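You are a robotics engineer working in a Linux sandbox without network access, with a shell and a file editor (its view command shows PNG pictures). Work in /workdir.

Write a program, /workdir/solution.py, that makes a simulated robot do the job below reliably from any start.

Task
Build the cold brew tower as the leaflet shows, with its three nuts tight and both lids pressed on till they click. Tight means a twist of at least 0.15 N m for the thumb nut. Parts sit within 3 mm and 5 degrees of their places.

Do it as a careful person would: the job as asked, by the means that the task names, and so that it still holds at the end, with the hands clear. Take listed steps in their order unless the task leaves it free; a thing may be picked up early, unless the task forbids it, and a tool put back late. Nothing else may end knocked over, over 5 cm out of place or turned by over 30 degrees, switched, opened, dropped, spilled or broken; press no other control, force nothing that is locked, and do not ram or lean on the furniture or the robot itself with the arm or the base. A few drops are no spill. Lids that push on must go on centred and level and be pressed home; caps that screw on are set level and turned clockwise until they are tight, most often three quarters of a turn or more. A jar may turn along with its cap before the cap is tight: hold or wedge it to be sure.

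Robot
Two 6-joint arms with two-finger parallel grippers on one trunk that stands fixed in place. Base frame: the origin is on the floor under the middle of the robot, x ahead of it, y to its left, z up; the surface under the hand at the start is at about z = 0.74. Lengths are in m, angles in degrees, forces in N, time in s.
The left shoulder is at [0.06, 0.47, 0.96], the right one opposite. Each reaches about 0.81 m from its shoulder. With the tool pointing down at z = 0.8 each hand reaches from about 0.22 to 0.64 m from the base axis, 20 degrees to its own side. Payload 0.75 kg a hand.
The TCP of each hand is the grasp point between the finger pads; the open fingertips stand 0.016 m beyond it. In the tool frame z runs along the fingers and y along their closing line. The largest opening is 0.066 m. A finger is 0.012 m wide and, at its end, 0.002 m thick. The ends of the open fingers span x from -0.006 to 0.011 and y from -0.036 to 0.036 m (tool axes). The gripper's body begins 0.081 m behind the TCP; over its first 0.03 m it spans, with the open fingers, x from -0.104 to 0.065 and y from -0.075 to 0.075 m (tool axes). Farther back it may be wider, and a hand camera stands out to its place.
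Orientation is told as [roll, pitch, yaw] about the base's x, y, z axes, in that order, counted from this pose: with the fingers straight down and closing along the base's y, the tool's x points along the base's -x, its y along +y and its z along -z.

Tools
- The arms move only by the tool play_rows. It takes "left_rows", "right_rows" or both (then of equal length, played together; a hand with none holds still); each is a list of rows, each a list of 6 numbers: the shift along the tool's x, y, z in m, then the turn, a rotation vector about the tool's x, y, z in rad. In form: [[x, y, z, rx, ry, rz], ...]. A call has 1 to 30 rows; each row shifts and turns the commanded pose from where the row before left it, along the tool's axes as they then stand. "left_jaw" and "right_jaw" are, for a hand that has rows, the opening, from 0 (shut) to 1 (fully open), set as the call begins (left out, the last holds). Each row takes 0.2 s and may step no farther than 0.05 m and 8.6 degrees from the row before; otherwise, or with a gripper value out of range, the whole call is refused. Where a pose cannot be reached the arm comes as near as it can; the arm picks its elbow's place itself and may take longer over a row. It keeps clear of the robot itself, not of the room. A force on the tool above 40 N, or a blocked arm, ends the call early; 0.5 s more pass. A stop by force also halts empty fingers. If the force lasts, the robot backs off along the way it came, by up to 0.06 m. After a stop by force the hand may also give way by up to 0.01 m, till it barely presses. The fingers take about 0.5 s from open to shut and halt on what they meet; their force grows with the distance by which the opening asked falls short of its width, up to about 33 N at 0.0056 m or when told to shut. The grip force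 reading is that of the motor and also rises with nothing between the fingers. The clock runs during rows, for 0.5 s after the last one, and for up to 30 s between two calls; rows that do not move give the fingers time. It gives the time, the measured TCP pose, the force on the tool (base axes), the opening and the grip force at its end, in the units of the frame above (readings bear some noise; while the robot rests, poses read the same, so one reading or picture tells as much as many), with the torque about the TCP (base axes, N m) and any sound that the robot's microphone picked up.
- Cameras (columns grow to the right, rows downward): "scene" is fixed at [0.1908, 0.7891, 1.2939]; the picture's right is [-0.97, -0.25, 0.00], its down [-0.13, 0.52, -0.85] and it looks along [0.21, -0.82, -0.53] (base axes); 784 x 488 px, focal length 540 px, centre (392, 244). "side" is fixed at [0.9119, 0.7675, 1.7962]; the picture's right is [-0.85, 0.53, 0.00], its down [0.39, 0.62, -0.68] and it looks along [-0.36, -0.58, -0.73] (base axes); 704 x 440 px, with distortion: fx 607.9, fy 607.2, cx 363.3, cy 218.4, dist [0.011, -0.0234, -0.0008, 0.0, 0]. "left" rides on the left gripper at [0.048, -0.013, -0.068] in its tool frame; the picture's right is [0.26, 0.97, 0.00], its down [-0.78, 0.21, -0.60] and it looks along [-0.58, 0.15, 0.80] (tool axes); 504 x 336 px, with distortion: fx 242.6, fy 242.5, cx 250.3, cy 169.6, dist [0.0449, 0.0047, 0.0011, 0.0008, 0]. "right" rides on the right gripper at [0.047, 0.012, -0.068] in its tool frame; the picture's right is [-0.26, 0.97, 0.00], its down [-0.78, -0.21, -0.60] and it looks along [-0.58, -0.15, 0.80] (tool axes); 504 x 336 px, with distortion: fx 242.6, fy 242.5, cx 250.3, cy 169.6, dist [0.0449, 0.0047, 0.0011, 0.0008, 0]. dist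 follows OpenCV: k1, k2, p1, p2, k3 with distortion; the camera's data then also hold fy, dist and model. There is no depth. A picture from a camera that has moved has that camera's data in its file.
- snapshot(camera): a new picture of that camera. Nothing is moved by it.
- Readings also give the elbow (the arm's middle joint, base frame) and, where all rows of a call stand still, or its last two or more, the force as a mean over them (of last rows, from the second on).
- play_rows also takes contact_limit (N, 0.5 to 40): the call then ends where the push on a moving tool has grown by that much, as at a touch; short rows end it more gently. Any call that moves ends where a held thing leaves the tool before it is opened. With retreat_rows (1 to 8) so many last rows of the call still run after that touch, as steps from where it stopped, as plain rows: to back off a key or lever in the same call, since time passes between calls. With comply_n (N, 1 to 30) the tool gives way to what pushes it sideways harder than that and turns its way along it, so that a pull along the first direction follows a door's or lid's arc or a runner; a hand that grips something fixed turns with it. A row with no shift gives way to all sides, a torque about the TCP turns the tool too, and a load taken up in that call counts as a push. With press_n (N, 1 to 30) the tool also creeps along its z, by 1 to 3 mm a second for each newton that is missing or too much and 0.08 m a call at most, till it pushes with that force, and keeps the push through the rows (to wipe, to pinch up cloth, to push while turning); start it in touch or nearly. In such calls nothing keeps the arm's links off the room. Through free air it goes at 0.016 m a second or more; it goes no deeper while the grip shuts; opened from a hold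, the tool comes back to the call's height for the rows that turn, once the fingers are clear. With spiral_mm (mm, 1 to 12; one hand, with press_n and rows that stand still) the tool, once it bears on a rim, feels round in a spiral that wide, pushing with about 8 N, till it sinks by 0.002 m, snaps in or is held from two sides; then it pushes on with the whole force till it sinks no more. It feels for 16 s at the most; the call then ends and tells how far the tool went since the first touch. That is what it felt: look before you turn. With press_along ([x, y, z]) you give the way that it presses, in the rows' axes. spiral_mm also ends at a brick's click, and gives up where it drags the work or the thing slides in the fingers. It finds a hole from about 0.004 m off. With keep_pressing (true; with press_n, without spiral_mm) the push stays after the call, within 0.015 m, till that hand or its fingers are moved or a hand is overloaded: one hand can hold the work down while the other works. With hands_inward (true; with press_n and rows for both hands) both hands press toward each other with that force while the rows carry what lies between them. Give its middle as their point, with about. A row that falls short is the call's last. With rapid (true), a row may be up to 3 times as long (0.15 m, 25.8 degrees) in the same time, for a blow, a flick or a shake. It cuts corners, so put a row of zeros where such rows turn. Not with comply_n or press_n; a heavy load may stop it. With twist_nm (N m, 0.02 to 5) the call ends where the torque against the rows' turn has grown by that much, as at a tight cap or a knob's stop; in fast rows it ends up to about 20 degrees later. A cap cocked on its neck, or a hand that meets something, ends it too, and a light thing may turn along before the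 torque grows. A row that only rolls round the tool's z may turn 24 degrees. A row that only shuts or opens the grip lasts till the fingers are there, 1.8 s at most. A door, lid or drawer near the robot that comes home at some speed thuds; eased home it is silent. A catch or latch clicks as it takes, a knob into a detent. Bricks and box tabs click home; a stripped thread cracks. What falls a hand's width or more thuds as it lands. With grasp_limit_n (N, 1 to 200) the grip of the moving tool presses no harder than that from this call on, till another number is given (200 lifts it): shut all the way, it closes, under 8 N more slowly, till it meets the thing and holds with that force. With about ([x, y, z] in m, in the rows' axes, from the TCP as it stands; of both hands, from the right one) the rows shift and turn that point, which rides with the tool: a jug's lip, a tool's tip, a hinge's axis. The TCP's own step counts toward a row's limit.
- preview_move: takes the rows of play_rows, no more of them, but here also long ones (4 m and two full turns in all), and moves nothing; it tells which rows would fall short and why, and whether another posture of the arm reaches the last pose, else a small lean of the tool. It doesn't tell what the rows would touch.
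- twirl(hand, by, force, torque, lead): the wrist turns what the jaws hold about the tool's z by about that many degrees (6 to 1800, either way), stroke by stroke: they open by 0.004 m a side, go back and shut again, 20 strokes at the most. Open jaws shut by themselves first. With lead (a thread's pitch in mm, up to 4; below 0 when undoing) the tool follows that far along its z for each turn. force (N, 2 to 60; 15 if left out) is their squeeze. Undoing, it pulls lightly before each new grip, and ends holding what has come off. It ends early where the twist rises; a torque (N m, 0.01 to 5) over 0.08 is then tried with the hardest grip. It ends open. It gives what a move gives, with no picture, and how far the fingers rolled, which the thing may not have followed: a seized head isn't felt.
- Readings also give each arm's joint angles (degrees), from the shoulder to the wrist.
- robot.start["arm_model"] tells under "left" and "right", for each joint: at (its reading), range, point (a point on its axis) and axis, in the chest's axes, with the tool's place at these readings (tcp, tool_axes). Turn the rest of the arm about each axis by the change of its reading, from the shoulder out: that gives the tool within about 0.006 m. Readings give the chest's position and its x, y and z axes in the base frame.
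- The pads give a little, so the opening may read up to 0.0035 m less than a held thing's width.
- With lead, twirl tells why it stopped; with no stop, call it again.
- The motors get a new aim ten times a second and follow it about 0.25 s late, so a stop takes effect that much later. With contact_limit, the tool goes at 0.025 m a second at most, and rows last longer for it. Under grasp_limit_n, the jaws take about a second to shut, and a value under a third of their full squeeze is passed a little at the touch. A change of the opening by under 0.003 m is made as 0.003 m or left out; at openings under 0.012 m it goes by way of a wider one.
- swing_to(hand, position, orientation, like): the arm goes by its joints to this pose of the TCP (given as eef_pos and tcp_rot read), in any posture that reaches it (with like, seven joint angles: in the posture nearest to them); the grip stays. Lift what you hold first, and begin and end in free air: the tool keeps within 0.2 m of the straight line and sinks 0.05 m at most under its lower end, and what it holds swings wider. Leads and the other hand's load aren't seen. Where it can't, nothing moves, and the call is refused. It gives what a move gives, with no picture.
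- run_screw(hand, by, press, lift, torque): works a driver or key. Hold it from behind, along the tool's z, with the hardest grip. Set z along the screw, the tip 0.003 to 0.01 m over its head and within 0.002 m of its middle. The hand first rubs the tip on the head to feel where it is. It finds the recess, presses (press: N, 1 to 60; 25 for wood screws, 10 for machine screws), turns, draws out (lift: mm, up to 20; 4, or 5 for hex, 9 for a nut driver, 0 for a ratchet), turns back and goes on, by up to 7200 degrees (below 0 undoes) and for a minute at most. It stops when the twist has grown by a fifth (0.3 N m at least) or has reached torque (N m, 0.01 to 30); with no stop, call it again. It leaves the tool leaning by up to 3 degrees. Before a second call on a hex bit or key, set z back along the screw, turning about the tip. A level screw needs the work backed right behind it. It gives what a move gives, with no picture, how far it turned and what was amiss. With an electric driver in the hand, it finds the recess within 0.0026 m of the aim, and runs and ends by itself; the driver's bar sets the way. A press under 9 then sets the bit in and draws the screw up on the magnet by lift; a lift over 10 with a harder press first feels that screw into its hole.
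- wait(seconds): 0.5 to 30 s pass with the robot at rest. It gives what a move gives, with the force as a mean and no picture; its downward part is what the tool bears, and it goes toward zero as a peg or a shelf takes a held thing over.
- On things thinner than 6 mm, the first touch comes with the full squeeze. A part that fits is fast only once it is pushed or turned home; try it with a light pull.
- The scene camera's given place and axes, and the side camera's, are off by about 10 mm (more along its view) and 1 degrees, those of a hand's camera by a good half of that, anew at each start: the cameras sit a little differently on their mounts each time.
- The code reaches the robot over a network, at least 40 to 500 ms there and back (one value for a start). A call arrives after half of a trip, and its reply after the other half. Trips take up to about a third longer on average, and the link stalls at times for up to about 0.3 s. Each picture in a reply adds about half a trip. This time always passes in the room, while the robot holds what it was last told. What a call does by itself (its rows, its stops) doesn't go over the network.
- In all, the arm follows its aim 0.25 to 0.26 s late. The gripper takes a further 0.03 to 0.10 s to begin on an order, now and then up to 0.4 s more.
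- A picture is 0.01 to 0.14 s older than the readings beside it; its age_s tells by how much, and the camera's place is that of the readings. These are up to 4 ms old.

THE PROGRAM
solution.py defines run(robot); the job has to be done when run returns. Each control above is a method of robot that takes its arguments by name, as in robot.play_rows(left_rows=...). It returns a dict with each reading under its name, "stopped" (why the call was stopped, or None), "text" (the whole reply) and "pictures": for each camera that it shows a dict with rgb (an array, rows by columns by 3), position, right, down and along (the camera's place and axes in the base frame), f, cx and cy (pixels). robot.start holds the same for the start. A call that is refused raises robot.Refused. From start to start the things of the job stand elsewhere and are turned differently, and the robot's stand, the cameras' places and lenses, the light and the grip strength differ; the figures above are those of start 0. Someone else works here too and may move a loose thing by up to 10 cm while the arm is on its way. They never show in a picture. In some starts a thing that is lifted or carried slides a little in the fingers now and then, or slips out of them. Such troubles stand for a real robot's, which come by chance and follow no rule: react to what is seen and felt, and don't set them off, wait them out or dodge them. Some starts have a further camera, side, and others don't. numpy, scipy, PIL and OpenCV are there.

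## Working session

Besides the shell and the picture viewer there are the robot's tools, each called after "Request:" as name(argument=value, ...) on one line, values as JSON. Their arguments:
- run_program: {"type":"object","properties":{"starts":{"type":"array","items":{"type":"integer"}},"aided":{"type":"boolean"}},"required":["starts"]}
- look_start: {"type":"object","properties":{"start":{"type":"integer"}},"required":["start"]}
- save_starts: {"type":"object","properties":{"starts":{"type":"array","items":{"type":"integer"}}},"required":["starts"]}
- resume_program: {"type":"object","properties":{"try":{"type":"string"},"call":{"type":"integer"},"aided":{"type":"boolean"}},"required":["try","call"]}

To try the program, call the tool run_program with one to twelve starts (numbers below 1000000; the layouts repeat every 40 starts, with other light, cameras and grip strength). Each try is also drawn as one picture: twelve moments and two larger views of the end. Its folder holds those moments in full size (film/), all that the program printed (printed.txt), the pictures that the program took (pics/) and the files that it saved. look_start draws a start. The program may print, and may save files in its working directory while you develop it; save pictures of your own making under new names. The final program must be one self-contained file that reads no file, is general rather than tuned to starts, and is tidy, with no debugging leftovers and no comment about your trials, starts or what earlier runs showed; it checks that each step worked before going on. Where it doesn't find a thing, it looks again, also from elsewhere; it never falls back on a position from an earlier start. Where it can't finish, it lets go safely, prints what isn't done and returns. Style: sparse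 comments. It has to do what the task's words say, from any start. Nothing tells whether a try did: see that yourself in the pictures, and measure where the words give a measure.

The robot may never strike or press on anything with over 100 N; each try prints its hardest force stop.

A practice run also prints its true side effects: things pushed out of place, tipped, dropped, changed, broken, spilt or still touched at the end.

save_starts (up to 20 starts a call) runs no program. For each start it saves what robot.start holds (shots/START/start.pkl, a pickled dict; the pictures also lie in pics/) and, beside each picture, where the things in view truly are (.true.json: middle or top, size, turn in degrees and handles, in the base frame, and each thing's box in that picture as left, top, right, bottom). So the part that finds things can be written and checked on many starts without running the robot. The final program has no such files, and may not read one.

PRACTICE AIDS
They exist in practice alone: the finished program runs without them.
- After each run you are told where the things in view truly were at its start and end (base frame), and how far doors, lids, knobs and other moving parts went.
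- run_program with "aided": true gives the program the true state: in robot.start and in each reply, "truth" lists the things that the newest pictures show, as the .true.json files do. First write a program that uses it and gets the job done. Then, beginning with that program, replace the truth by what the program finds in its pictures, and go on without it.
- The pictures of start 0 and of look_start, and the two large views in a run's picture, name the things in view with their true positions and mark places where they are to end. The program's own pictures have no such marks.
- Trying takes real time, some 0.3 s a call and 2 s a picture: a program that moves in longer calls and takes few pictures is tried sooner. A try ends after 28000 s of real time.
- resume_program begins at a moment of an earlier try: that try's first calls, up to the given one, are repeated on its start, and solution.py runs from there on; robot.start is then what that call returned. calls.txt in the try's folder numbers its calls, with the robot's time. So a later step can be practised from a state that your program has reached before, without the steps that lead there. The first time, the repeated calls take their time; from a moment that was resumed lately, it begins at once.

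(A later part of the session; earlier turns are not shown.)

```bash
cd /workdir; grep -H TROUBLE runs/029_start*/say.txt | cut -c1-200; cat dev/lg.sh dev/fake3.py dev/pl.py
```

```text
runs/029_start106/say.txt:[672 1153 1596] TROUBLE Trouble('the shelf sticks on its way down')
runs/029_start106/say.txt:[739 1266 1855] TROUBLE Trouble('the shelf sticks on its way down')
runs/029_start106/say.txt:[855 1433 2180] TROUBLE Trouble('the shelf sticks on its way down')
runs/029_start106/say.txt:[950 1612 2474] TROUBLE Trouble('the shelf sticks on its way down')
runs/029_start106/say.txt:[959 1642 2525] TROUBLE Awkward('no way to bring the shelf in')
runs/029_start106/say.txt:[999 1731 2610] TROUBLE Awkward('no way to bring the shelf in')
runs/029_start75/say.txt:[221 496 573] TROUBLE Halted('the beaker has slipped from the fingers')
runs/029_start75/say.txt:[648 1362 1611] TROUBLE Halted('the cup has slipped from the fingers')
runs/029_start75/say.txt:[726 1510 1753] TROUBLE Trouble('the cup is nowhere to be seen')
runs/029_start75/say.txt:[834 1741 1985] TROUBLE Trouble('the cup is nowhere to be seen')
runs/029_start75/say.txt:[908 1904 2138] TROUBLE Trouble('the cup is nowhere to be seen')
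runs/029_start75/say.txt:[986 2082 2304] TROUBLE Trouble('the cup is nowhere to be seen')
runs/029_start75/say.txt:[1065 2260 2464] TROUBLE Trouble('the cup is nowhere to be seen')
runs/029_start75/say.txt:    say('TROUBLE', repr(error) if isinstance(error, Trouble) else _tb.format_exc())  #D
runs/029_start75/say.txt:    if REC and a and str(a[0]) == 'TROUBLE' and sum(' TROUBLE ' in l for l in LINES) > MAX_TROUBLE or REC and _time.time() - T0 > MAX_REAL and str(a[0]) != 'real' and not str(
runs/029_start76/say.txt:[319 637 781] TROUBLE Awkward('no way to bring the brown lid in')
runs/029_start76/say.txt:[968 1840 2338] TROUBLE Halted('the shelf has slipped from the fingers')
runs/029_start76/say.txt:[1202 2216 3335] TROUBLE Halted('the nut has slipped from the fingers')
runs/029_start76/say.txt:[1953 3591 8442] TROUBLE Awkward("the nut doesn't go in")
runs/029_start76/say.txt:    if REC and a and str(a[0]) == 'TROUBLE' and sum(' TROUBLE ' in l for l in LINES) > MAX_TROUBLE or REC and _time.time() - T0 > MAX_REAL and str(a[0]) != 'real' and not str(
runs/029_start77/say.txt:[600 1181 1448] TROUBLE Awkward('no way to bring the shelf in')
runs/029_start77/say.txt:[638 1276 1548] TROUBLE Awkward('no way to bring the shelf in')
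runs/029_start77/say.txt:[673 1370 1655] TROUBLE Awkward('no way to bring the shelf in')
runs/029_start77/say.txt:[708 1452 1738] TROUBLE Awkward('no way to bring the shelf in')
runs/029_start77/say.txt:[743 1529 1827] TROUBLE Awkward('no way to bring the shelf in')
runs/029_start77/say.txt:[777 1621 1935] TROUBLE Awkward('no way to bring the shelf in')
runs/029_start77/say.txt:[813 1708 2026] TROUBLE Awkward('no way to bring the shelf in')
runs/029_start77/say.txt:    say('TROUBLE', repr(error) if isinstance(error, Trouble) else _tb.format_exc())  #D
runs/029_start77/say.txt:    if REC and a and str(a[0]) == 'TROUBLE' and sum(' TROUBLE ' in l for l in LINES) > MAX_TROUBLE or REC and _time.time() - T0 > MAX_REAL and str(a[0]) != 'real' and not str(
runs/029_start78/say.txt:[578 1246 1465] TROUBLE Awkward('no way to bring the shelf in')
runs/029_start78/say.txt:[676 1461 1833] TROUBLE Trouble('the shelf sticks on its way down')
runs/029_start78/say.txt:[746 1599 2153] TROUBLE Trouble('the shelf sticks on its way down')
runs/029_start78/say.txt:[891 1887 2612] TROUBLE Trouble('the shelf sticks on its way down')
runs/029_start78/say.txt:[975 2041 2924] TROUBLE Trouble('the shelf sticks on its way down')
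runs/029_start78/say.txt:[1044 2180 3190] TROUBLE Trouble('the shelf sticks on its way down')
runs/029_start78/say.txt:[1226 2528 3622] TROUBLE Awkward('no way to bring the shelf in')
runs/029_start78/say.txt:    say('TROUBLE', repr(error) if isinstance(error, Trouble) else _tb.format_exc())  #D
runs/029_start78/say.txt:    if REC and a and str(a[0]) == 'TROUBLE' and sum(' TROUBLE ' in l for l in LINES) > MAX_TROUBLE or REC and _time.time() - T0 > MAX_REAL and str(a[0]) != 'real' and not str(
runs/029_start79/say.txt:[932 1867 2428] TROUBLE Trouble("the nut wasn't caught")
runs/029_start81/say.txt:[1036 1943 2514] TROUBLE Halted('the shelf has slipped from the fingers')
runs/029_start81/say.txt:[1484 2886 5942] TROUBLE Halted('the nut has slipped from the fingers')
runs/029_start81/say.txt:[1745 3419 7806] TROUBLE Trouble("the pale lid wasn't caught")
runs/029_start83/say.txt:[1160 2279 4262] TROUBLE Trouble("the nut doesn't get tight")
runs/029_start83/say.txt:[1367 2786 6238] TROUBLE Trouble("the nut can't be made out")
runs/029_start85/say.txt:[164 328 442] TROUBLE Awkward('no way to bring the coaster in')
runs/029_start85/say.txt:[208 424 523] TROUBLE Awkward('no way to bring the coaster in')
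runs/029_start90/say.txt:[272 521 624] TROUBLE Trouble("the beaker isn't in its place")
runs/029_start90/say.txt:[721 1280 1742] TROUBLE Trouble('the shelf sticks on its way down')
runs/029_start90/say.txt:[729 1304 1785] TROUBLE Awkward('no way to bring the shelf in')
runs/029_start90/say.txt:[764 1386 1880] TROUBLE Awkward('no way to bring the shelf in')
runs/029_start90/say.txt:[864 1576 2235] TROUBLE Trouble('the shelf sticks on its way down')
runs/029_start90/say.txt:[872 1597 2270] TROUBLE Awkward('no way to bring the shelf in')
runs/029_start90/say.txt:[908 1677 2356] TROUBLE Awkward('no way to bring the shelf in')
runs/029_start90/say.txt:    say('TROUBLE', repr(error) if isinstance(error, Trouble) else _tb.format_exc())  #D
runs/029_start90/say.txt:    if REC and a and str(a[0]) == 'TROUBLE' and sum(' TROUBLE ' in l for l in LINES) > MAX_TROUBLE or REC and _time.time() - T0 > MAX_REAL and str(a[0]) != 'real' and not str(
runs/029_start91/say.txt:[103 245 353] TROUBLE Halted('left hand out of reach, approached as far as the arm can')
runs/029_start91/say.txt:[122 299 390] TROUBLE Halted('left hand out of reach, approached as far as the arm can')
runs/029_start91/say.txt:[124 300 393] TROUBLE Traceback (most recent call last):
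runs/029_start91/say.txt:[125 300 394] TROUBLE Traceback (most recent call last):
runs/029_start91/say.txt:[126 300 396] TROUBLE Traceback (most recent call last):
runs/029_start91/say.txt:[127 300 398] TROUBLE Traceback (most recent call last):
runs/029_start91/say.txt:[128 300 399] TROUBLE Traceback (most recent call last):
runs/029_start91/say.txt:    say('TROUBLE', repr(error) if isinstance(error, Trouble) else _tb.format_exc())  #D
runs/029_start91/say.txt:    if REC and a and str(a[0]) == 'TROUBLE' and sum(' TROUBLE ' in l for l in LINES) > MAX_TROUBLE or REC and _time.time() - T0 > MAX_REAL and str(a[0]) != 'real' and not str(
#!/bin/sh
# lg.sh RUN START from to [width]
sed 's/np.float64//g; s/array//g' /workdir/runs/0$1_start$2/say.txt | awk -v a=$3 -v b=$4 '/^\[/{n=substr($1,2)+0} {if (n>=a && n<=b) print}' | sed -E 's/^\[([0-9]+) [0-9]+ [0-9]+\]/\1/; s/  +/ /g' | cut -c1-${5:-150}
# dry run from a stored checkpoint: fake3.py RUN START FROM [TO]; vision is stubbed
from fake0 import *
class Fake3(Fake):
    turns=0;snap='';next=.006
    def play_rows(s,**kw):
        for h in SHOULDER:
            if h+'_jaw' in kw: s.w[h]=kw[h+'_jaw']*.066 or s.next
        o=super().play_rows(**kw)
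        if 'twist_nm' in kw:
            s.turns+=1
            if s.turns>3: o['stopped']='stopped: the torque grew'
        return o
    def wait(s,seconds): s.t+=seconds;return s.reply()
    def reply(s):
        o=super().reply();o['heard']=s.snap
        for h in SHOULDER: o[h+'_wrist_torque']=[0,0,.07]
        return o
def fake(run,s,cp=0):
    f=Fake3(0);R=sol.REC=sol.Rec(f);b=sol.restore(R,f'/workdir/runs/0{run}_start{s}/cp_{cp}.pkl')
    for t in b.things: t.astray=False
    for a in b.arms: f.q[a.hand]=a.reading-lag(a.hand,a.reading)[0]
    f.snapshot=lambda camera:{'pictures':{camera:dict(f.start['pictures'][camera],position=[9,9,9])}}
    sol.fit=lambda *a,**k:(.8,200);sol.likeness=lambda *a,**k:1.;sol.keep=lambda *a:0;sol.save=lambda *a:0
    sol.seek=lambda *a,**k:0
    sol.refine=lambda plays,parts,views,*a:(np.full((len(parts),len(views)),90.),np.full((len(parts),len(views)),100.))
    l0=sol.lag;sol.lag=lambda h,q:(l0(h,q)[0],0*l0(h,q)[1])
    t0=sol.Hands.take;h0=sol.Builder.hold_post;p0=sol.Builder.press
    def take(self,arm,thing,grip,*a): f.next=grip.width;return t0(self,arm,thing,grip,*a)
    def hold(self,arm,grip,*a): f.next=grip.width;h0(self,arm,grip,*a);f.next=.024 if grip.width>.01 else .006;f.turns=0
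    def press(self,*a): f.snap='snap';p0(self,*a);f.snap=''
    sol.Hands.take=take;sol.Builder.hold_post=hold;sol.Builder.press=press
    def say(*a):
        if a[0] in SHOW: print(f'[{R.n} {f.t:.0f} {time.process_time():.0f}]',*a,flush=True)
    sol.say=say
    return b
SHOW=('plan','slide','stand','press','TROUBLE','screw','relay','start thread','set down','viewpoints','bring')
if __name__=='__main__':
    run,s,n=map(int,sys.argv[1:4]);b=fake(run,s)
    if n:
        b.stand()
        for st in LEAFLET[:n]:
            t=[t for t in b.things if t.name==st.name and t not in b.built][0];t.seat=b.target(st);b.built.append(t)
    for st in LEAFLET[n:int(sys.argv[4]) if len(sys.argv)>4 else None]: b.carry_out(st)
    b.finish();print('end',time.process_time())
# pl.py part steps: marks per grip family and tilt over the stored layouts
from lib import *
def layouts():
    return sorted(glob.glob('/workdir/runs/02[147]_start*/cp_0.pkl'),key=lambda f:int(f.split('start')[-1].split('/')[0])%40)
def prepared(f,n,yaw=0):
    b=restore(types.SimpleNamespace(),f); base=b.built[0]
    for t in b.things: t.astray=False
    for a in b.arms: a.reading=PARKED[a.hand]-a.offset
    spots = [spot for spot in b.free_spots(0.088, b.built) if b.room_at(np.linspace(base.place, spot, 12)[2:], b.built).min() > 0.08] + [base.place]
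    spot = min(spots, key=lambda spot: np.abs(spot[:2] - [0.335, -0.02]).sum()); base.seat=frame(turn(2,yaw*DEG),spot)
    for st in LEAFLET[:n]:
        t=min(b.loose(st.name),key=lambda t:norm(t.place-spot));t.seat=b.target(st);b.built.append(t)
    return b
if __name__=='__main__':
    n=int(sys.argv[1]); name=LEAFLET[n].name; G=eval(sys.argv[2]) if len(sys.argv)>2 else None
    for f in layouts():
        s=int(f.split('start')[-1].split('/')[0]); b=prepared(f,n); tg=b.target(LEAFLET[n]); out=[]
        t=min(b.loose(name),key=lambda t:norm(t.place-tg[:3,3]))
        for g in G or [GRIPS[name]]:
            GRIPS[name]=g; m,grip,way,arm=b.best_plan(t,tg)
            out.append(f'{arm.hand[0]} {m:.2f} t{np.degrees(lean(way.tool@frame(DOWN))):2.0f} h{grip.height*1000:.0f}' if grip else '      -       ')
        print(f'{s%40:2d}',(b.built[0].place[:2]*1000).round(),(t.place[:2]*1000).round(),' | '.join(out),flush=True)
```

```bash
cd /workdir; echo 85; dev/lg.sh 29 85 135 260 170; echo 76; dev/lg.sh 29 76 290 360 170; echo 79;  dev/lg.sh 29 79 905 960 170; echo 81; dev/lg.sh 29 81 1725 1775 170
```

```text
85
138 inspect base 1.0 [ 2.42 -1.27 1.6 ] [337.42 -71.27 740.7 ]
138 stand [337.42 -71.27 740.7 ] -1.8 to [335. -70. 739.35]
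142 inspect coaster 0.8 [-0.15 -0.13 -0.43] [ 330.8 -313.14 744.4 ]
142 plan coaster right 0.49 (0.0, 30, 0.012, ([ 46., 29., 119., -31., 54., 147.]))
146 last look 0.69 210.0 0.87 [0.23 0.09 0.73]
149 reach [2.55 2.76 0.64] [-1.1 -1.2 2. ]
150 reach [-1.2 -0.53 -0.71] [1. 0.1 0.8]
151 reach [1.1 1.05 0.69] [-0.9 -1.2 0.1]
153 grip 57.0 [-1.5 -0.32 -0.93]
155 in hand 7 [0.77 0.75 0.7 0.73 0.49 0.41 0.71] 0.8 [314.] pad [-0.67 -1.22 1.12] foot [-0.69 -1.28 1.13] [ 0.19 -0.41 -0.08] 57.0 arms [0. 0. 0.]
155 bring 0.21 [[37.0, 22.0, 74.0, 29.0, 88.0, -99.0], [37.0, 41.0, 90.0, 35.0, 58.0, -118.0]]
158 viewpoints 72 doubt 0.107 best 0.107
164 in hand 7 [0.78 0.75 0.72 0.7 0.3 0.57 0.71] 0.8 [313. 156. 155.] pad [-0.03 -0.22 0.26] foot [-0.1 -0.15 0.24] [ 0.06 0.51 -0.94] 57.0 arms [ 1.53 -0.2 3.85]
164 gauge 423/622 268/331 244/324 [0.83 0.62 0.76] tower [-0.11 -0.24 1.52] [ 0.22 0.2 -0.25] local [ 0.32 -0.08 0.01] foot [-0.1 -0.16 0.03]
164 bring 0.06 [[37.0, 23.0, 73.0, 30.0, 90.0, -100.0], [37.0, 41.0, 89.0, 35.0, 60.0, -119.0]]
164 TROUBLE Awkward('no way to bring the coaster in')
172 in hand 7 [0.71 0.68 0.63 0.65 0.46 0.53 0.64] 0.72 [316. 121.] pad [0.1 0.37 1.12] foot [0.06 0.21 1.14] [ 0.68 -1.19 0.19] 57.0 arms [1.61 1.71 2.43]
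177 set down coaster [ 391.7 -183.39 739.35]
184 inspect base 1.09 [-0.63 0.19 -0.88] [337.01 -71.41 741.35]
188 inspect base 1.08 [ 0.11 0.41 -0.95] [337.12 -71. 740.4 ]
188 stand [337.12 -71. 740.4 ] -1.9 to [335. -70. 739.35]
196 inspect coaster 1.03 [1.02 0.91 0.65] [ 392.72 -182.48 740. ]
196 plan coaster right 0.49 (0.0, 30, 0.012, ([ 32., 50., 75., 20., 79., -147.]))
201 last look 0.75 228.0 0.99 [0.15 0.14 0.34]
204 reach [1.29 0.62 0.67] [-4.8 -2.8 2.4]
205 reach [ 0.1 0.33 -0.47] [ 3.8 1.1 -1.1]
206 grip 57.0 [-1.56 -0.15 -0.56]
208 in hand 7 [0.69 0.71 0.64 0.66 0.51 0.43 0.66] 0.77 [323.] pad [ 0.17 -2.91 2.1 ] foot [ 0.01 -3.25 2.16] [ 1.44 -2.25 -0.83] 57.0 arms [0. 0. 0.]
208 bring 0.02 [[38.0, 23.0, 72.0, 28.0, 90.0, -97.0], [38.0, 41.0, 89.0, 32.0, 60.0, -115.0]]
208 TROUBLE Awkward('no way to bring the coaster in')
214 in hand 7 [0.77 0.72 0.71 0.7 0.45 0.6 0.68] 0.71 [319. 117.] pad [0.02 0.18 0.15] foot [-0. 0.26 0.13] [-0.26 0.63 -1.07] 57.0 arms [1.66 0.97 1.94]
219 set down coaster [ 396.94 -184.41 739.35]
226 inspect base 1.04 [ 0.12 -0.15 0.06] [337.24 -71.15 740.46]
230 inspect base 1.02 [-0.22 -0.05 0.03] [337.02 -71.2 740.49]
230 stand [337.02 -71.2 740.49] -1.9 to [335. -70. 739.35]
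235 inspect coaster 0.92 [1.95 0.49 0.33] [ 398.89 -183.93 739.68]
235 plan coaster right 0.49 (0.0, 30, 0.012, ([ 31., 50., 75., 20., 78., -145.]))
239 last look 0.76 233.0 0.92 [0.61 0.28 0.93]
244 reach [0.74 1.16 0.89] [-5.2 -2.5 2.5]
245 reach [-1.04 -0.81 -1.15] [0.5 0.1 0.6]
246 reach [1.28 0.96 0.81] [-3.5 -1.6 1.6]
248 grip 57.0 [-1.17 0. -0.18]
250 in hand 7 [0.78 0.76 0.64 0.71 0.53 0.46 0.68] 0.81 [317.] pad [ 0.24 -2.25 0.88] foot [ 0.28 -2.22 0.88] [-0.22 0.18 0.15] 57.0 arms [0. 0. 0.]
250 bring 0.33 [[37.0, 22.0, 74.0, 30.0, 88.0, -100.0], [37.0, 41.0, 90.0, 36.0, 59.0, -119.0]]
252 viewpoints 73 doubt 0.106 best 0.105
258 in hand 7 [0.75 0.72 0.68 0.69 0.58 0.57 0.68] 0.69 [314. 173. 135.] pad [-0.03 0.14 0.24] foot [-0.13 0.09 0.24] [ 0.5 -0.24 -0.48] 57.0 arms [ 1.28 -0.46 3.76]
258 gauge 427/627 215/316 216/316 [0.56 0.86 0.72] tower [ 0.32 -0.49 2.52] [ 0.07 -0.12 -0.78] local [-0.01 -0.01 0.1 ] foot [-0.07 -0.16 -0.1 ]
260 viewpoints 28 doubt 0.131 best 0.107
76
290 in hand 7 [0.67 0.68 0.73 0.66 0.5 0.46 0.56] 0.68 [127. 108. 127.] pad [-0.04 0.11 -0.21] foot [ 0.27 -0.2 -0.19] [ 0. 1.39 -0.15] 18.8 arms [0.8 3.79 0.73]
290 gauge 272/380 215/554 755/1076 [0.46 0.82 0.76] tower [ 1.89 1.57 -1.13] [ 0.02 -0.01 -0.5 ] local [ 0.47 0.37 -0.47] foot [ 0.06 -0.11 0.07]
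290 off [-5.05 -4.4 18.23] 2.3 0.76
299 probed [ 0.54 2.04 12.71] [ 1.17 1.09 -4.26] [-2.3 0.4 10.2]
308 in hand 7 [0.64 0.65 0.5 0.75 0.5 0.61 0.67] 0.8 [117. 127. 119.] pad [ 0.96 -2.09 1.59] foot [-1.27 0.57 1.62] [ 0.72 -11.39 0.38] 18.8 arms [0.86 2.88 1.44]
308 gauge 237/367 189/521 773/1068 [0.45 0.75 0.87] tower [-2.43 -1.6 0.92] [ 0.03 -0. 0.18] local [ 1.74 1.31 -0.44] foot [-0. -0.14 0.06]
308 in? [ 2.65 -4.56 11.47]
318 in hand 7 [0.78 0.58 0.75 0.55 0.51 0.57 0.57] 0.71 [106. 107. 106.] pad [-0.22 1.39 -1.09] foot [ 0.1 1.88 -0.6 ] [ 1.64 0.81 -1.34] 18.8 arms [1.27 3.07 0.4 ]
318 gauge 212/319 261/643 790/1100 [0.46 0.85 0.74] tower [-1.36 -1.35 -0.04] [0.05 0.03 0.02] local [ 1.74 1.34 -0.52] foot [-0.07 -0.28 0.43]
318 off [ 2.57 2.25 21.5 ] 10.4 -0.31
319 bring -0.12 [[50.0, 19.0, 72.0, 2.0, 89.0, -31.0], [50.0, 28.0, 91.0, 3.0, 60.0, -32.0]]
319 TROUBLE Awkward('no way to bring the brown lid in')
325 in hand 1 [0.97] 0.95 [108. 104.] pad [ 0.15 0.26 -0.84] foot [ 0.04 0.6 -0.73] [ 0.43 -0.98 -0.01] 18.8 arms [-0.14 0.21 -0.3 ]
330 set down brown lid [ 479.05 -148.65 741.74]
337 tower 0.8 [0.8 0.8] [500. 476.] [-3.67 -1.04 -0.16] [ 0.02 -0.06 -0.04] 0.35 arms [-0.56 0. -0.54]
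337 tower 0.8 [0.8 0.81] [500. 476.] [-0.01 -0.01 -0.09] [ 0.02 -0.04 -0. ] 0.38 arms [-0.57 -0.02 -0.62]
337 tower 0.8 [0.8 0.8] [500. 476.] [ 0.01 0.01 -0.05] [ 0.01 -0.03 -0. ] 0.4 arms [-0.57 -0.01 -0.66]
343 inspect brown lid 1.21 [-0.44 -0.26 0.23] [ 478.61 -148.91 741.98]
343 plan brown lid right 0.73 (0.0155, 11, 0.018, ([ 34., 44., 80., 13., 54., -81.]))
347 last look 0.97 155.0 1.19 [-0. 0.25 -0.23]
352 reach [ 0.86 0.61 -0.34] [0.5 1.5 1.8]
353 grip 19.5 [-0.42 -0.36 -1.74]
355 in hand 1 [0.97] 0.99 [133.] pad [ 0.19 -0.34 -0.73] foot [ 0.32 -0.39 -0.85] [-0.4 -0.16 0.01] 19.5 arms [0. 0. 0.]
355 bring 0.56 [[51.0, 12.0, 84.0, 1.0, 73.0, -8.0], [51.0, 23.0, 102.0, 2.0, 44.0, -9.0]]
357 viewpoints 51 doubt 0.199 best 0.188
79
906 tower 0.73 [0.65 0.86] [117. 72.] [ 0.8 -0.89 -0.73] [-0.04 -0.02 0.49] 0.12 arms [-0.39 -0.32 -0.26]
906 CHECK shelf 1.01 [0.46 0.77 0.2 ] [0.88 0.08]
906 CHECKPOINT 13
906 ===== nut
915 inspect nut 0.93 [ 0.86 -1.26 -0.36] [360.36 85.74 739.62]
915 plan nut left 0.96 (0.0, 40, 0.0102, ([-38., 55., 69., -37., 77., 130.]))
919 last look 0.81 94.0 0.88 [0.25 0.15 0.28]
924 reach [ 2.25 -3.04 6.14] [-3.3 1.8 5.7]
925 reach [ 2.16 -2.87 6.02] [ 2.7 -2. 8. ]
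927 last look 0.77 89.0 1.08 [1.38 0.69 1.33]
931 reach [ 1.74 -2.42 5.75] [-5.2 3.8 7.1]
932 TROUBLE Trouble("the nut wasn't caught")
942 tower 0.78 [0.74 0.83] [889. 807.] [-1.22 -0.34 -0.06] [ 0.02 0.05 -0.01] 0.17 arms [-1.82 0.18 1.66]
942 tower 0.78 [0.74 0.83] [889. 807.] [-0.01 -0.01 -0.03] [ 0.01 0.03 -0.01] 0.21 arms [-1.84 0.19 1.63]
942 tower 0.78 [0.74 0.83] [889. 807.] [-0. -0. -0.02] [ 0.01 0.02 -0. ] 0.23 arms [-1.83 0.2 1.61]
954 inspect nut 0.91 [-1.7 -0.7 -1.58] [360.29 85.87 739.63]
954 plan nut left 0.92 (0.0, 40, 0.0102, ([-36., 43., 96., -57., 49., 122.]))
959 last look 0.87 101.0 0.89 [-0.06 -0. 0.19]
81
1728 inspect pale lid 1.19 [-0.46 -0.31 2.37] [ 294.92 -397.03 744.43]
1728 plan pale lid right 0.5 (0.0, 25, 0.015, ([ -2., 18., 138., 36., 41., -147.]))
1732 last look 0.9 181.0 1.16 [-0.11 0.21 -0.14]
1737 reach [ 2.48 -0.03 2.48] [-2.7 -2.5 11. ]
1739 last look 0.92 184.0 1.25 [-0.11 0.52 -0.66]
1744 reach [-0.02 -0.53 2.63] [-4.9 -2.6 17.3]
1745 TROUBLE Trouble("the pale lid wasn't caught")
1753 tower 0.72 [0.78 0.67] [ 936. 1016.] [ 1.57 0.29 -0.06] [ 0.06 -0.08 0.39] 0.27 arms [ 0.27 -0.24 -0.51]
1753 tower 0.72 [0.78 0.67] [ 936. 1016.] [ 0.03 0.01 -0.03] [ 0.04 -0.05 -0.01] 0.25 arms [ 0.29 -0.23 -0.54]
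1753 tower 0.72 [0.78 0.67] [ 936. 1016.] [ 0.01 0.01 -0.02] [ 0.02 -0.03 -0.01] 0.25 arms [ 0.29 -0.23 -0.56]
1758 inspect pale lid 1.24 [ 0.45 -0.76 0.92] [ 295.15 -397.07 744.55]
1758 plan pale lid right 0.51 (0.0, 25, 0.015, ([ 36., 18., 138., -37., 40., 146.]))
1762 last look 0.97 196.0 1.14 [ 0.21 -0.82 -0.67]
1766 reach [-0.53 0.12 -0.19] [0.2 0.8 2.1]
1767 grip 57.7 [-1.73 -0.76 -0.62]
1769 in hand 1 [1.11] 1.14 [197.] pad [-1.21 -0.01 -0.14] foot [-1.25 -0.27 -0.12] [ 0.36 -0.99 -0.15] 57.7 arms [0. 0. 0.]
1769 bring 0.42 [[58.0, 17.0, 70.0, 0.0, 68.0, 1.0], [58.0, 17.0, 75.0, 0.0, 64.0, 1.0]]
1772 in hand 1 [1.11] 1.13 [197.] pad [ 0.04 -0.07 -0.02] foot [ 0.05 -0.1 -0.02] [-0.01 -0.15 0. ] 57.7 arms [0. 0. 0.]
1774 viewpoints 101 doubt 0.078 best 0.078
```

```bash
cd /workdir; echo 83; dev/lg.sh 29 83 1025 1235 130 | grep -v 'nut seen'; dev/lg.sh 29 83 1340 1423 130;  echo 90; dev/lg.sh 29 90 225 330 170
```

```text
83
1025 tower 0.79 [0.81 0.74] [310. 164.] [ 0.73 -1.47 0.38] [ 0. 0.01 -1.04] 0.42 arms [ 1.17 -0.8 0.67]
1025 CHECK nut 1.09 [-0.93 0.75 -0.5 ] [0.25 0.78]
1027 screw right 0 205 hold 0.07
1032 tower 0.72 [0.72] [683.] [-1.59 0.56 0.63] [-0.06 0.04 0.6 ] 0.4 arms [0. 0. 0.]
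1034 post left 16.8
1043 turn 160 of 200 False h 233.3 tz 0.09 23.7 [8. 8.3 1.4] 
1049 turn 159 of 200 False h 232.7 tz 0.07 23.9 [ 5.3 6.4 -1.4] 
1055 turn 159 of 200 False h 232.1 tz 0.08 23.5 [3.9 6.2 2.7] 
1061 turn 159 of 200 False h 231.6 tz 0.07 23.7 [ 7.8 10.3 2.9] 
1067 turn 159 of 200 False h 231.2 tz 0.031 23.9 [5.2 7. 0.7] 
1073 turn 159 of 200 False h 230.4 tz 0.08 23.5 [ 5.6 6.4 -2.1] 
1079 turn 159 of 200 False h 229.9 tz 0.08 23.7 [ 0.7 1.5 -1.9] 
1085 turn 159 of 200 False h 229.2 tz 0.069 23.9 [ 7.4 10.1 3.6] 
1091 turn 159 of 200 False h 228.7 tz 0.05 23.5 [ 6.2 7.2 -0.5] 
1097 turn 159 of 200 False h 228.1 tz 0.03 23.7 [-1.2 -1.8 -2.4] 
1103 turn 160 of 200 False h 227.8 tz 0.17 23.5 [ 8.9 10.9 1.7] 
1109 ODD play_rows {'stopped': 'stopped in row 6 (right hand): the torque grew by the amount asked; the commanded pose is now the 
1109 turn 31 of 200 True h 227.3 tz -0.08 23.3 [ 1. 1.6 -3.1] 
1115 turn 160 of 200 False h 227.2 tz 0.24 23.9 [6. 7.1 1.9] 
1121 ODD play_rows {'stopped': 'stopped in row 4 (right hand): the torque grew by the amount asked; the commanded pose is now the 
1121 turn 15 of 200 True h 226.8 tz -0.18 23.5 [ 0.1 -0.3 0.9] 
1127 ODD play_rows {'stopped': 'stopped in row 9 (right hand): the held thing left the tool; the commanded pose is now the measure
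1127 turn 56 of 200 False h 227.2 tz -0.019 0.0 [-1.5 -2.1 -1.2] 
1133 ODD play_rows {'stopped': 'stopped in row 5 (right hand): the torque grew by the amount asked; the commanded pose is now the 
1133 turn 25 of 200 True h 226.8 tz -0.13 23.5 [-1. -1.1 -1.4] 
1139 ODD play_rows {'stopped': 'stopped in row 11 (right hand): the held thing left the tool; the commanded pose is now the measur
1139 turn 73 of 200 False h 227.0 tz -0.069 0.0 [-1. -1.9 -1.8] 
1156 tower 0.8 [0.82 0.78] [843. 894.] [0.44 1.61 0.05] [ 0.1 0.01 -1.73] 0.36 arms [ 0.15 0.7 -0.04]
1156 tower 0.8 [0.82 0.78] [843. 894.] [0.01 0.01 0.02] [0.06 0.01 0. ] 0.34 arms [ 0.15 0.71 -0.03]
1156 tower 0.8 [0.82 0.78] [843. 894.] [ 0. -0. 0.] [0.04 0.01 0. ] 0.33 arms [ 0.16 0.71 -0.02]
1160 tower 0.75 [0.71 0.79] [235. 227.] [-0.78 -0.52 -0.07] [-0.09 0.01 0.4 ] 0.33 arms [-0.62 0.94 0.41]
1160 CHECK nut 1.04 [-0.55 -0.08 -0.06] [0.44 0.17]
1160 TROUBLE Trouble("the nut doesn't get tight")
1167 tower 0.84 [0.83 0.85] [852. 844.] [ 0.12 0.17 -0.1 ] [ 0.04 0.05 -0.54] 0.27 arms [-0.16 0.95 -0.37]
1167 tower 0.84 [0.83 0.85] [852. 844.] [-0.01 -0. -0.06] [ 0.03 0.03 -0. ] 0.23 arms [-0.17 0.95 -0.41]
1167 tower 0.84 [0.83 0.85] [852. 844.] [-0. 0. -0.03] [0.02 0.02 0. ] 0.21 arms [-0.16 0.95 -0.44]
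1168 screw right 0 205 hold 0.07
1173 tower 0.74 [0.74] [687.] [-0.75 -0.52 0.4 ] [-0.09 -0. 0.25] 0.24 arms [0. 0. 0.]
1175 post left 16.8
1184 ODD play_rows {'stopped': 'stopped in row 13 (right hand): the held thing left the tool; the commanded pose is now the measur
1184 turn 90 of 200 False h 226.9 tz -0.012 0.0 [ 1.1 1.3 -1. ] 
1190 ODD play_rows {'stopped': 'stopped in row 16 (right hand): the held thing left the tool; the commanded pose is now the measur
1190 turn 107 of 200 False h 227.2 tz -0.039 0.0 [ 1.9 1.8 -1.1] 
1196 ODD play_rows {'stopped': 'stopped in row 15 (right hand): the held thing left the tool; the commanded pose is now the measur
1196 turn 98 of 200 False h 226.5 tz -0.021 0.0 [ 1.5 2.2 -1.1] 
1202 turn 161 of 200 False h 226.6 tz 0.221 23.7 [4.2 6.2 0.5] 
1208 ODD play_rows {'stopped': 'stopped in row 4 (right hand): the torque grew by the amount asked; the commanded pose is now the 
1208 turn 9 of 200 True h 226.8 tz -0.11 23.5 [0.6 0.3 0.5] 
1213 ODD play_rows {'stopped': 'stopped in row 4 (right hand): the torque grew by the amount asked; the commanded pose is now the 
1213 turn 9 of 200 True h 226.4 tz -0.14 23.5 [-1.1 -0.8 -0.1] 
1230 tower 0.78 [0.75 0.8 ] [842. 852.] [-0.16 6.75 0.1 ] [ 0.06 -0.04 -6.66] 0.25 arms [-0.37 0.6 0.12]
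1230 tower 0.78 [0.75 0.8 ] [842. 852.] [0.01 0.06 0.07] [ 0.02 -0.02 -0.01] 0.26 arms [-0.37 0.65 0.18]
1230 tower 0.78 [0.75 0.8 ] [842. 852.] [0.01 0.01 0.04] [ 0.01 -0.01 -0. ] 0.28 arms [-0.37 0.65 0.2 ]
1234 tower 0.72 [0.73 0.7 ] [238. 216.] [-0.59 0.44 -0.36] [-0.02 -0.01 0.44] 0.29 arms [-0.88 -0.34 0.48]
1234 CHECK nut 0.99 [-0.94 0.29 -0.02] [ 0.82 -0.15]
1234 CHECKPOINT 14
1234 ===== nut
1340 nut seen [-0.38 -0.21 -0. ]
1342 turn 160 of 200 False h 228.0 tz 0.075 23.9 [-4.9 6.6 0.2] 
1345 nut seen [-0.23 0.11 -0. ]
1347 turn 160 of 200 False h 227.4 tz 0.074 23.5 [-6.1 7.2 0. ] 
1350 nut seen [-0.17 0.19 -0. ]
1353 turn 160 of 200 False h 226.9 tz 0.08 23.7 [-4.3 4.7 0.7] 
1356 nut seen [-0.23 0.56 -0. ]
1358 ODD play_rows {'stopped': 'stopped in row 28 (left hand): the torque grew by the amount asked; the commanded pose is now the 
1358 turn 163 of 200 True h 226.0 tz -0.07 23.5 [ 4.6 -5.8 6. ] 
1361 nut seen [ 0.05 0.36 -0. ]
1364 ODD play_rows {'stopped': 'stopped in row 13 (left hand): the held thing left the tool; the commanded pose is now the measure
1364 turn 86 of 200 False h 225.4 tz -0.023 0.0 [ 1.3 -2.7 3.7] 
1367 TROUBLE Trouble("the nut can't be made out")
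1380 tower 0.79 [0.77 0.8 ] [861. 912.] [14.55 4. 0.25] [ 0.05 -0.03 -15.73] 0.21 arms [-0.41 0.64 -0.17]
1380 tower 0.79 [0.77 0.81] [861. 911.] [0.13 0. 0.12] [ 0. -0.04 -0.03] 0.25 arms [-0.33 0.67 -0.08]
1380 tower 0.79 [0.77 0.8 ] [861. 911.] [0.01 0. 0.07] [ 0. -0.03 -0. ] 0.27 arms [-0.32 0.68 -0.03]
1381 screw left 4 200 hold 0.07
1386 tower 0.66 [0.66] [440.] [-0.9 -0. 0.05] [-0.04 0.09 0.15] 0.17 arms [0. 0. 0.]
1388 post right 17.2
1391 nut seen [-0.77 0.83 0. ]
1394 nut seen [ 0.18 -0.3 -0. ]
1397 ODD play_rows {'stopped': 'stopped in row 3 (left hand): the torque grew by the amount asked; the commanded pose is now the m
1397 turn 5 of 195 True h 225.6 tz -0.108 23.7 [-5.3 7.7 0.8] 
1400 nut seen [1.11 0.41 0. ]
1402 ODD play_rows {'stopped': 'stopped in row 3 (left hand): the torque grew by the amount asked; the commanded pose is now the m
1402 turn 5 of 195 True h 225.7 tz -0.085 23.5 [-5. 7.4 -6.7] 
1419 tower 0.8 [0.78 0.83] [955. 812.] [2.07 0.31 0.02] [ 0. -0.02 -1.2 ] 0.19 arms [-0.76 0.59 -0.29]
1419 tower 0.81 [0.79 0.83] [955. 812.] [ 0.02 -0. 0.01] [-0. -0.02 -0.02] 0.21 arms [-0.75 0.59 -0.29]
1419 tower 0.8 [0.79 0.83] [953. 811.] [-0. -0. 0.01] [-0. -0.01 -0.01] 0.22 arms [-0.75 0.59 -0.28]
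1423 tower 0.77 [0.71 0.8 ] [308. 409.] [ 0.81 -0.45 -0.33] [ 0.04 -0.11 0.65] 0.33 arms [0.04 0.76 0.81]
1423 CHECK nut 0.97 [-0.32 0.74 -0.33] [-0.33 0.64]
1423 CHECKPOINT 15
1423 ===== nut
90
225 grip 49.6 [-0.26 0.1 1.11]
227 in hand 1 [1.11] 1.15 [470.] pad [-3.07 -0.14 1.07] foot [-4.54 -0.16 1.22] [-0.04 1.65 -0.03] 49.6 arms [0. 0. 0.]
227 bring 1.29 [[48.0, -5.0, 129.0, -39.0, -26.0, 33.0], [48.0, 36.0, 133.0, -17.0, -66.0, 4.0]]
229 viewpoints 101 doubt 0.062 best 0.062
235 in hand 1 [0.89] 0.9 [468. 360. 401.] pad [ 0.07 -0.13 -0.43] foot [ 1.23 -0.15 -0.52] [-0.07 -1.29 -0.03] 49.6 arms [-4.48 2.7 -3.94]
235 gauge 587/1236 0/0 231/284 [0. 0.8 0.83] tower [-3.65 -1.71 -2.72] [ 0.01 -0.03 0.09] local [0. 0. 0.] foot [ 0.15 -0.08 -0.02]
237 viewpoints 47 doubt 0.091 best 0.081
244 in hand 7 [0.82 0.8 0.73 0.81 0.72 0.55 0.75] 0.8 [308. 366. 284.] pad [ 0.22 -0.31 1.81] foot [ 1.22 -0.94 1.73] [-0.35 -1.16 -0.79] 49.6 arms [-1.38 1.81 -1.88]
244 gauge 398/988 180/339 1008/1460 [0.58 0.71 0.71] tower [1.4 0.6 1.02] [-0.04 -0.02 0.64] local [ 0.03 0.16 -0.51] foot [-0.18 0.18 -0.02]
244 off [ 4.13 1.34 16.79] 1.7 1.2
247 probed [-0.13 -0.22 7.15] [ 1.67 1.26 -2.44] [-1.6 -3.1 4. ]
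253 in hand 1 [0.95] 0.88 [310. 270. 357.] pad [-0.32 0.17 -1.4 ] foot [-0.69 0.3 -1.36] [0.7 0.42 0.28] 49.6 arms [-3.12 1.7 -2.41]
253 gauge 475/915 155/341 951/1412 [0.7 0.72 0.61] tower [-0.68 -0.5 0.2 ] [-0. -0.03 -0.06] local [ 0.22 0.39 -0.46] foot [-0.7 0.32 -0.1 ]
253 in? [ 3.16 -4.77 0.8 ]
254 lower -2 [-1.54 0.53 0.74] [1.5 0.3 2.1]
266 tower 0.79 [0.73 0.86] [673. 665.] [2.16 1.35 1.1 ] [-0.09 0.06 -0.42] 0.3 arms [ 0.09 -0.47 1.4 ]
266 CHECK beaker 0.54 [-1.67 0.98 -0.2 ] [ 0.65 -0.55]
272 tower 0.8 [0.74 0.86 0.82 0.78] [673. 665. 624. 625.] [0.51 0.37 0.63] [-0.05 0.04 0. ] 0.35 arms [ 0.46 -0.58 1.59]
272 CHECK beaker 0.45 [-1.84 0.61 -0.11] [ 0.63 -0.92]
272 hangs 0.48 [-1.83 0.68 0.06] 0.8451255230312956
272 TROUBLE Trouble("the beaker isn't in its place")
279 tower 0.79 [0.7 0.88] [436. 480.] [-1.05 -0.07 0.3 ] [0.04 0.01 0.02] 0.31 arms [ 0.27 -1.2 2.42]
279 tower 0.8 [0.7 0.88] [436. 480.] [-0.01 0.05 0.2 ] [0.03 0. 0. ] 0.27 arms [ 0.26 -1.16 2.54]
279 tower 0.8 [0.71 0.88] [436. 480.] [0. 0. 0.09] [0.03 0. 0. ] 0.25 arms [ 0.26 -1.15 2.62]
283 tower 0.81 [0.79 0.83] [688. 625.] [-0.15 0.13 0.16] [-0.03 0.02 -0.02] 0.28 arms [ 0.02 -0.17 2.31]
283 CHECK beaker 0.43 [-1.15 0.47 -0.48] [0.31 0.35]
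288 tower 0.81 [0.79 0.82 0.86 0.79] [688. 626. 645. 686.] [0.11 0.09 0.1 ] [-0.01 0.01 0.01] 0.29 arms [-0.85 -0.53 2.28]
288 CHECK beaker 0.64 [-1.57 0.34 0.07] [ 0.68 -0.46]
288 CHECKPOINT 2
288 ===== brown lid
294 inspect brown lid 1.26 [ 0.66 -0.95 0.14] [ 351.84 -406.66 747.47]
294 plan brown lid right 0.62 (0.0155, 12, 0.018, ([ 5., 19., 129., 13., 41., -144.]))
298 last look 0.98 145.0 1.22 [-0.11 -0.17 -0.02]
302 reach [-0.08 0.41 1.17] [-6.4 -2.1 6.6]
303 grip 18.8 [0.33 0.41 0.89]
305 in hand 1 [1.04] 1.07 [130.] pad [0.1 0.18 0.95] foot [0.06 0.23 0.96] [ 0.04 -0.23 -0.01] 18.8 arms [0. 0. 0.]
305 bring 0.59 [[56.0, 15.0, 78.0, 0.0, 75.0, -2.0], [56.0, 26.0, 97.0, 0.0, 46.0, -2.0]]
307 viewpoints 59 doubt 0.186 best 0.183
314 in hand 7 [0.78 0.75 0.72 0.71 0.63 0.52 0.71] 0.75 [130. 108. 95.] pad [ 0.06 -0.1 -0.11] foot [-0.01 0.2 0.04] [ 0.49 -0.38 -0.72] 18.8 arms [-2.01 -0.96 -1.45]
314 gauge 225/330 13/36 333/411 [0.89 0.75 0.84] tower [-0.2 0.81 -1.81] [-0.06 -0.02 -0.19] local [ 0.09 -0.09 0. ] foot [ 0.05 -0.04 0.09]
316 viewpoints 61 doubt 0.106 best 0.106
328 in hand 7 [0.81 0.57 0.47 0.62 0.35 0.46 0.47] 0.76 [129. 135. 124.] pad [ 0.01 -0.06 0.16] foot [-0.17 -0.26 -0.07] [-0.97 0.24 -0.06] 18.6 arms [-2.67 -1.38 -1.24]
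328 gauge 242/351 231/541 549/847 [0.74 0.56 0.71] tower [ 0.36 -0.11 -0.34] [-0.03 0.03 0.27] local [-0.07 -0.24 0.11] foot [-0.07 0.19 -0.14]
328 off [ 0.25 -3.53 17.01] 1.0 0.49
```

```bash
cd /workdir; for d in runs/029_start*; do grep -E '\] (turn|screw) ' $d/say.txt | awk -v d=$d '{if ($4=="screw") printf("\n%s %s t%s %s: ", substr(d,15), $5,$6,$7); else printf("%s%s ", $12, ($8=="True")?"*":($13<5?"!":""))}'; done; echo
```

```text
106 right t0 205: 0.089 0.08 0.09 0.06 0.08 0.07 0.09 0.099 0.099 0.1 -0.13* 0.251 -0.23* -0.21* 
106 right t0 205: 0.071 0.07 0.08 0.08 0.05 0.11 0.081 0.13 0.049 0.091 -0.23* -0.05! -0.13* -0.42* 
106 right t0 205: 0.119 0.08 0.099 0.07 0.07 0.12 0.1 0.039 0.099 0.13 -0.17* -0.362* 
76 right t0 205: 0.081 0.07 0.07 0.082 0.1 0.04 0.091 0.08 0.13 0.05 -0.13* -0.079! -0.04! -0.189* -0.35* 
76 left t30 105: 0.026 -0.011 0.098 0.136 0.11 0.059 0.142 0.093 0.01 0.025 0.135 0.193 0.035 0.097 0.135 0.117 0.019 0.002 0.149 0.048 -0.026 -0.217* -0.222* 
79 right t22 130: 0.089 0.019 -0.014 0.155 -0.02 0.051 0.027 0.052 -0.027 0.066 0.043 0.043 0.066 0.026 -0.005 0.011 0.229 -0.155* -0.077* 
79 left t0 205: 0.07 0.081 0.041 0.09 0.061 0.05 0.079 0.049 0.109 0.051 -0.25* -0.19* 
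79 right t0 205: 0.04 0.09 0.1 0.081 0.09 0.06 0.089 0.069 0.06 0.11 -0.29* 0.022* 
81 right t8 135: 0.083 0.059 0.073 0.131 0.057 0.054 0.054 0.096 0.113 0.085 0.102 0.091 0.056 0.08 0.099 0.09 0.195 -0.143* -0.069* 
81 left t0 205: 0.07 0.049 0.079 0.08 0.1 0.08 0.051 0.06 0.06 0.089 -0.17* -0.19* 
81 right t0 205: 0.13 0.13 0.1 0.12 0.08 0.101 0.111 0.09 0.09 0.09 0.28 0.121* -0.19* 
83 right t0 205: 0.09 0.07 0.08 0.07 0.031 0.08 0.08 0.069 0.05 0.03 0.17 -0.08* 0.24 -0.18* -0.019! -0.13* -0.069! 
83 right t0 205: -0.012! -0.039! -0.021! 0.221 -0.11* -0.14* 
83 left t4 205: 0.054 0.069 0.055 0.071 0.108 0.096 0.052 0.075 0.074 0.08 -0.07* -0.023! 
83 left t4 200: -0.108* -0.085* 
83 right t0 205: 0.06 0.081 0.071 0.04 0.09 0.06 0.06 0.12 0.09 0.08 -0.09* -0.21* 
85 right t0 205: 0.09 0.051 0.109 0.06 0.069 0.1 0.12 0.089 0.109 0.07 -0.201* -0.18* 
85 right t0 205: 0.108 0.1 0.08 0.11 0.1 0.12 0.09 0.091 0.08 0.109 -0.21* -0.2* 
85 right t0 205: 0.09 0.07 0.11 0.129 0.099 0.09 0.1 0.109 0.12 0.159 -0.3* -0.28* 
87 right t16 130: -0.028 0.039 0.052 -0.042 0.108 0.066 0.003 0.037 0.045 0.011 0.018 0.051 -0.015 0.032 0.045 0.083 0.234 0.29 -0.126* -0.144* 
87 left t0 205: 0.031 0.09 0.011 0.07 0.03 0.061 0.06 0.059 0.051 0.06 0.122 -0.26* -0.19* 
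87 right t0 205: 0.061 0.071 0.071 0.07 0.051 0.09 0.09 0.09 0.08 0.071 -0.2* -0.19* 
```

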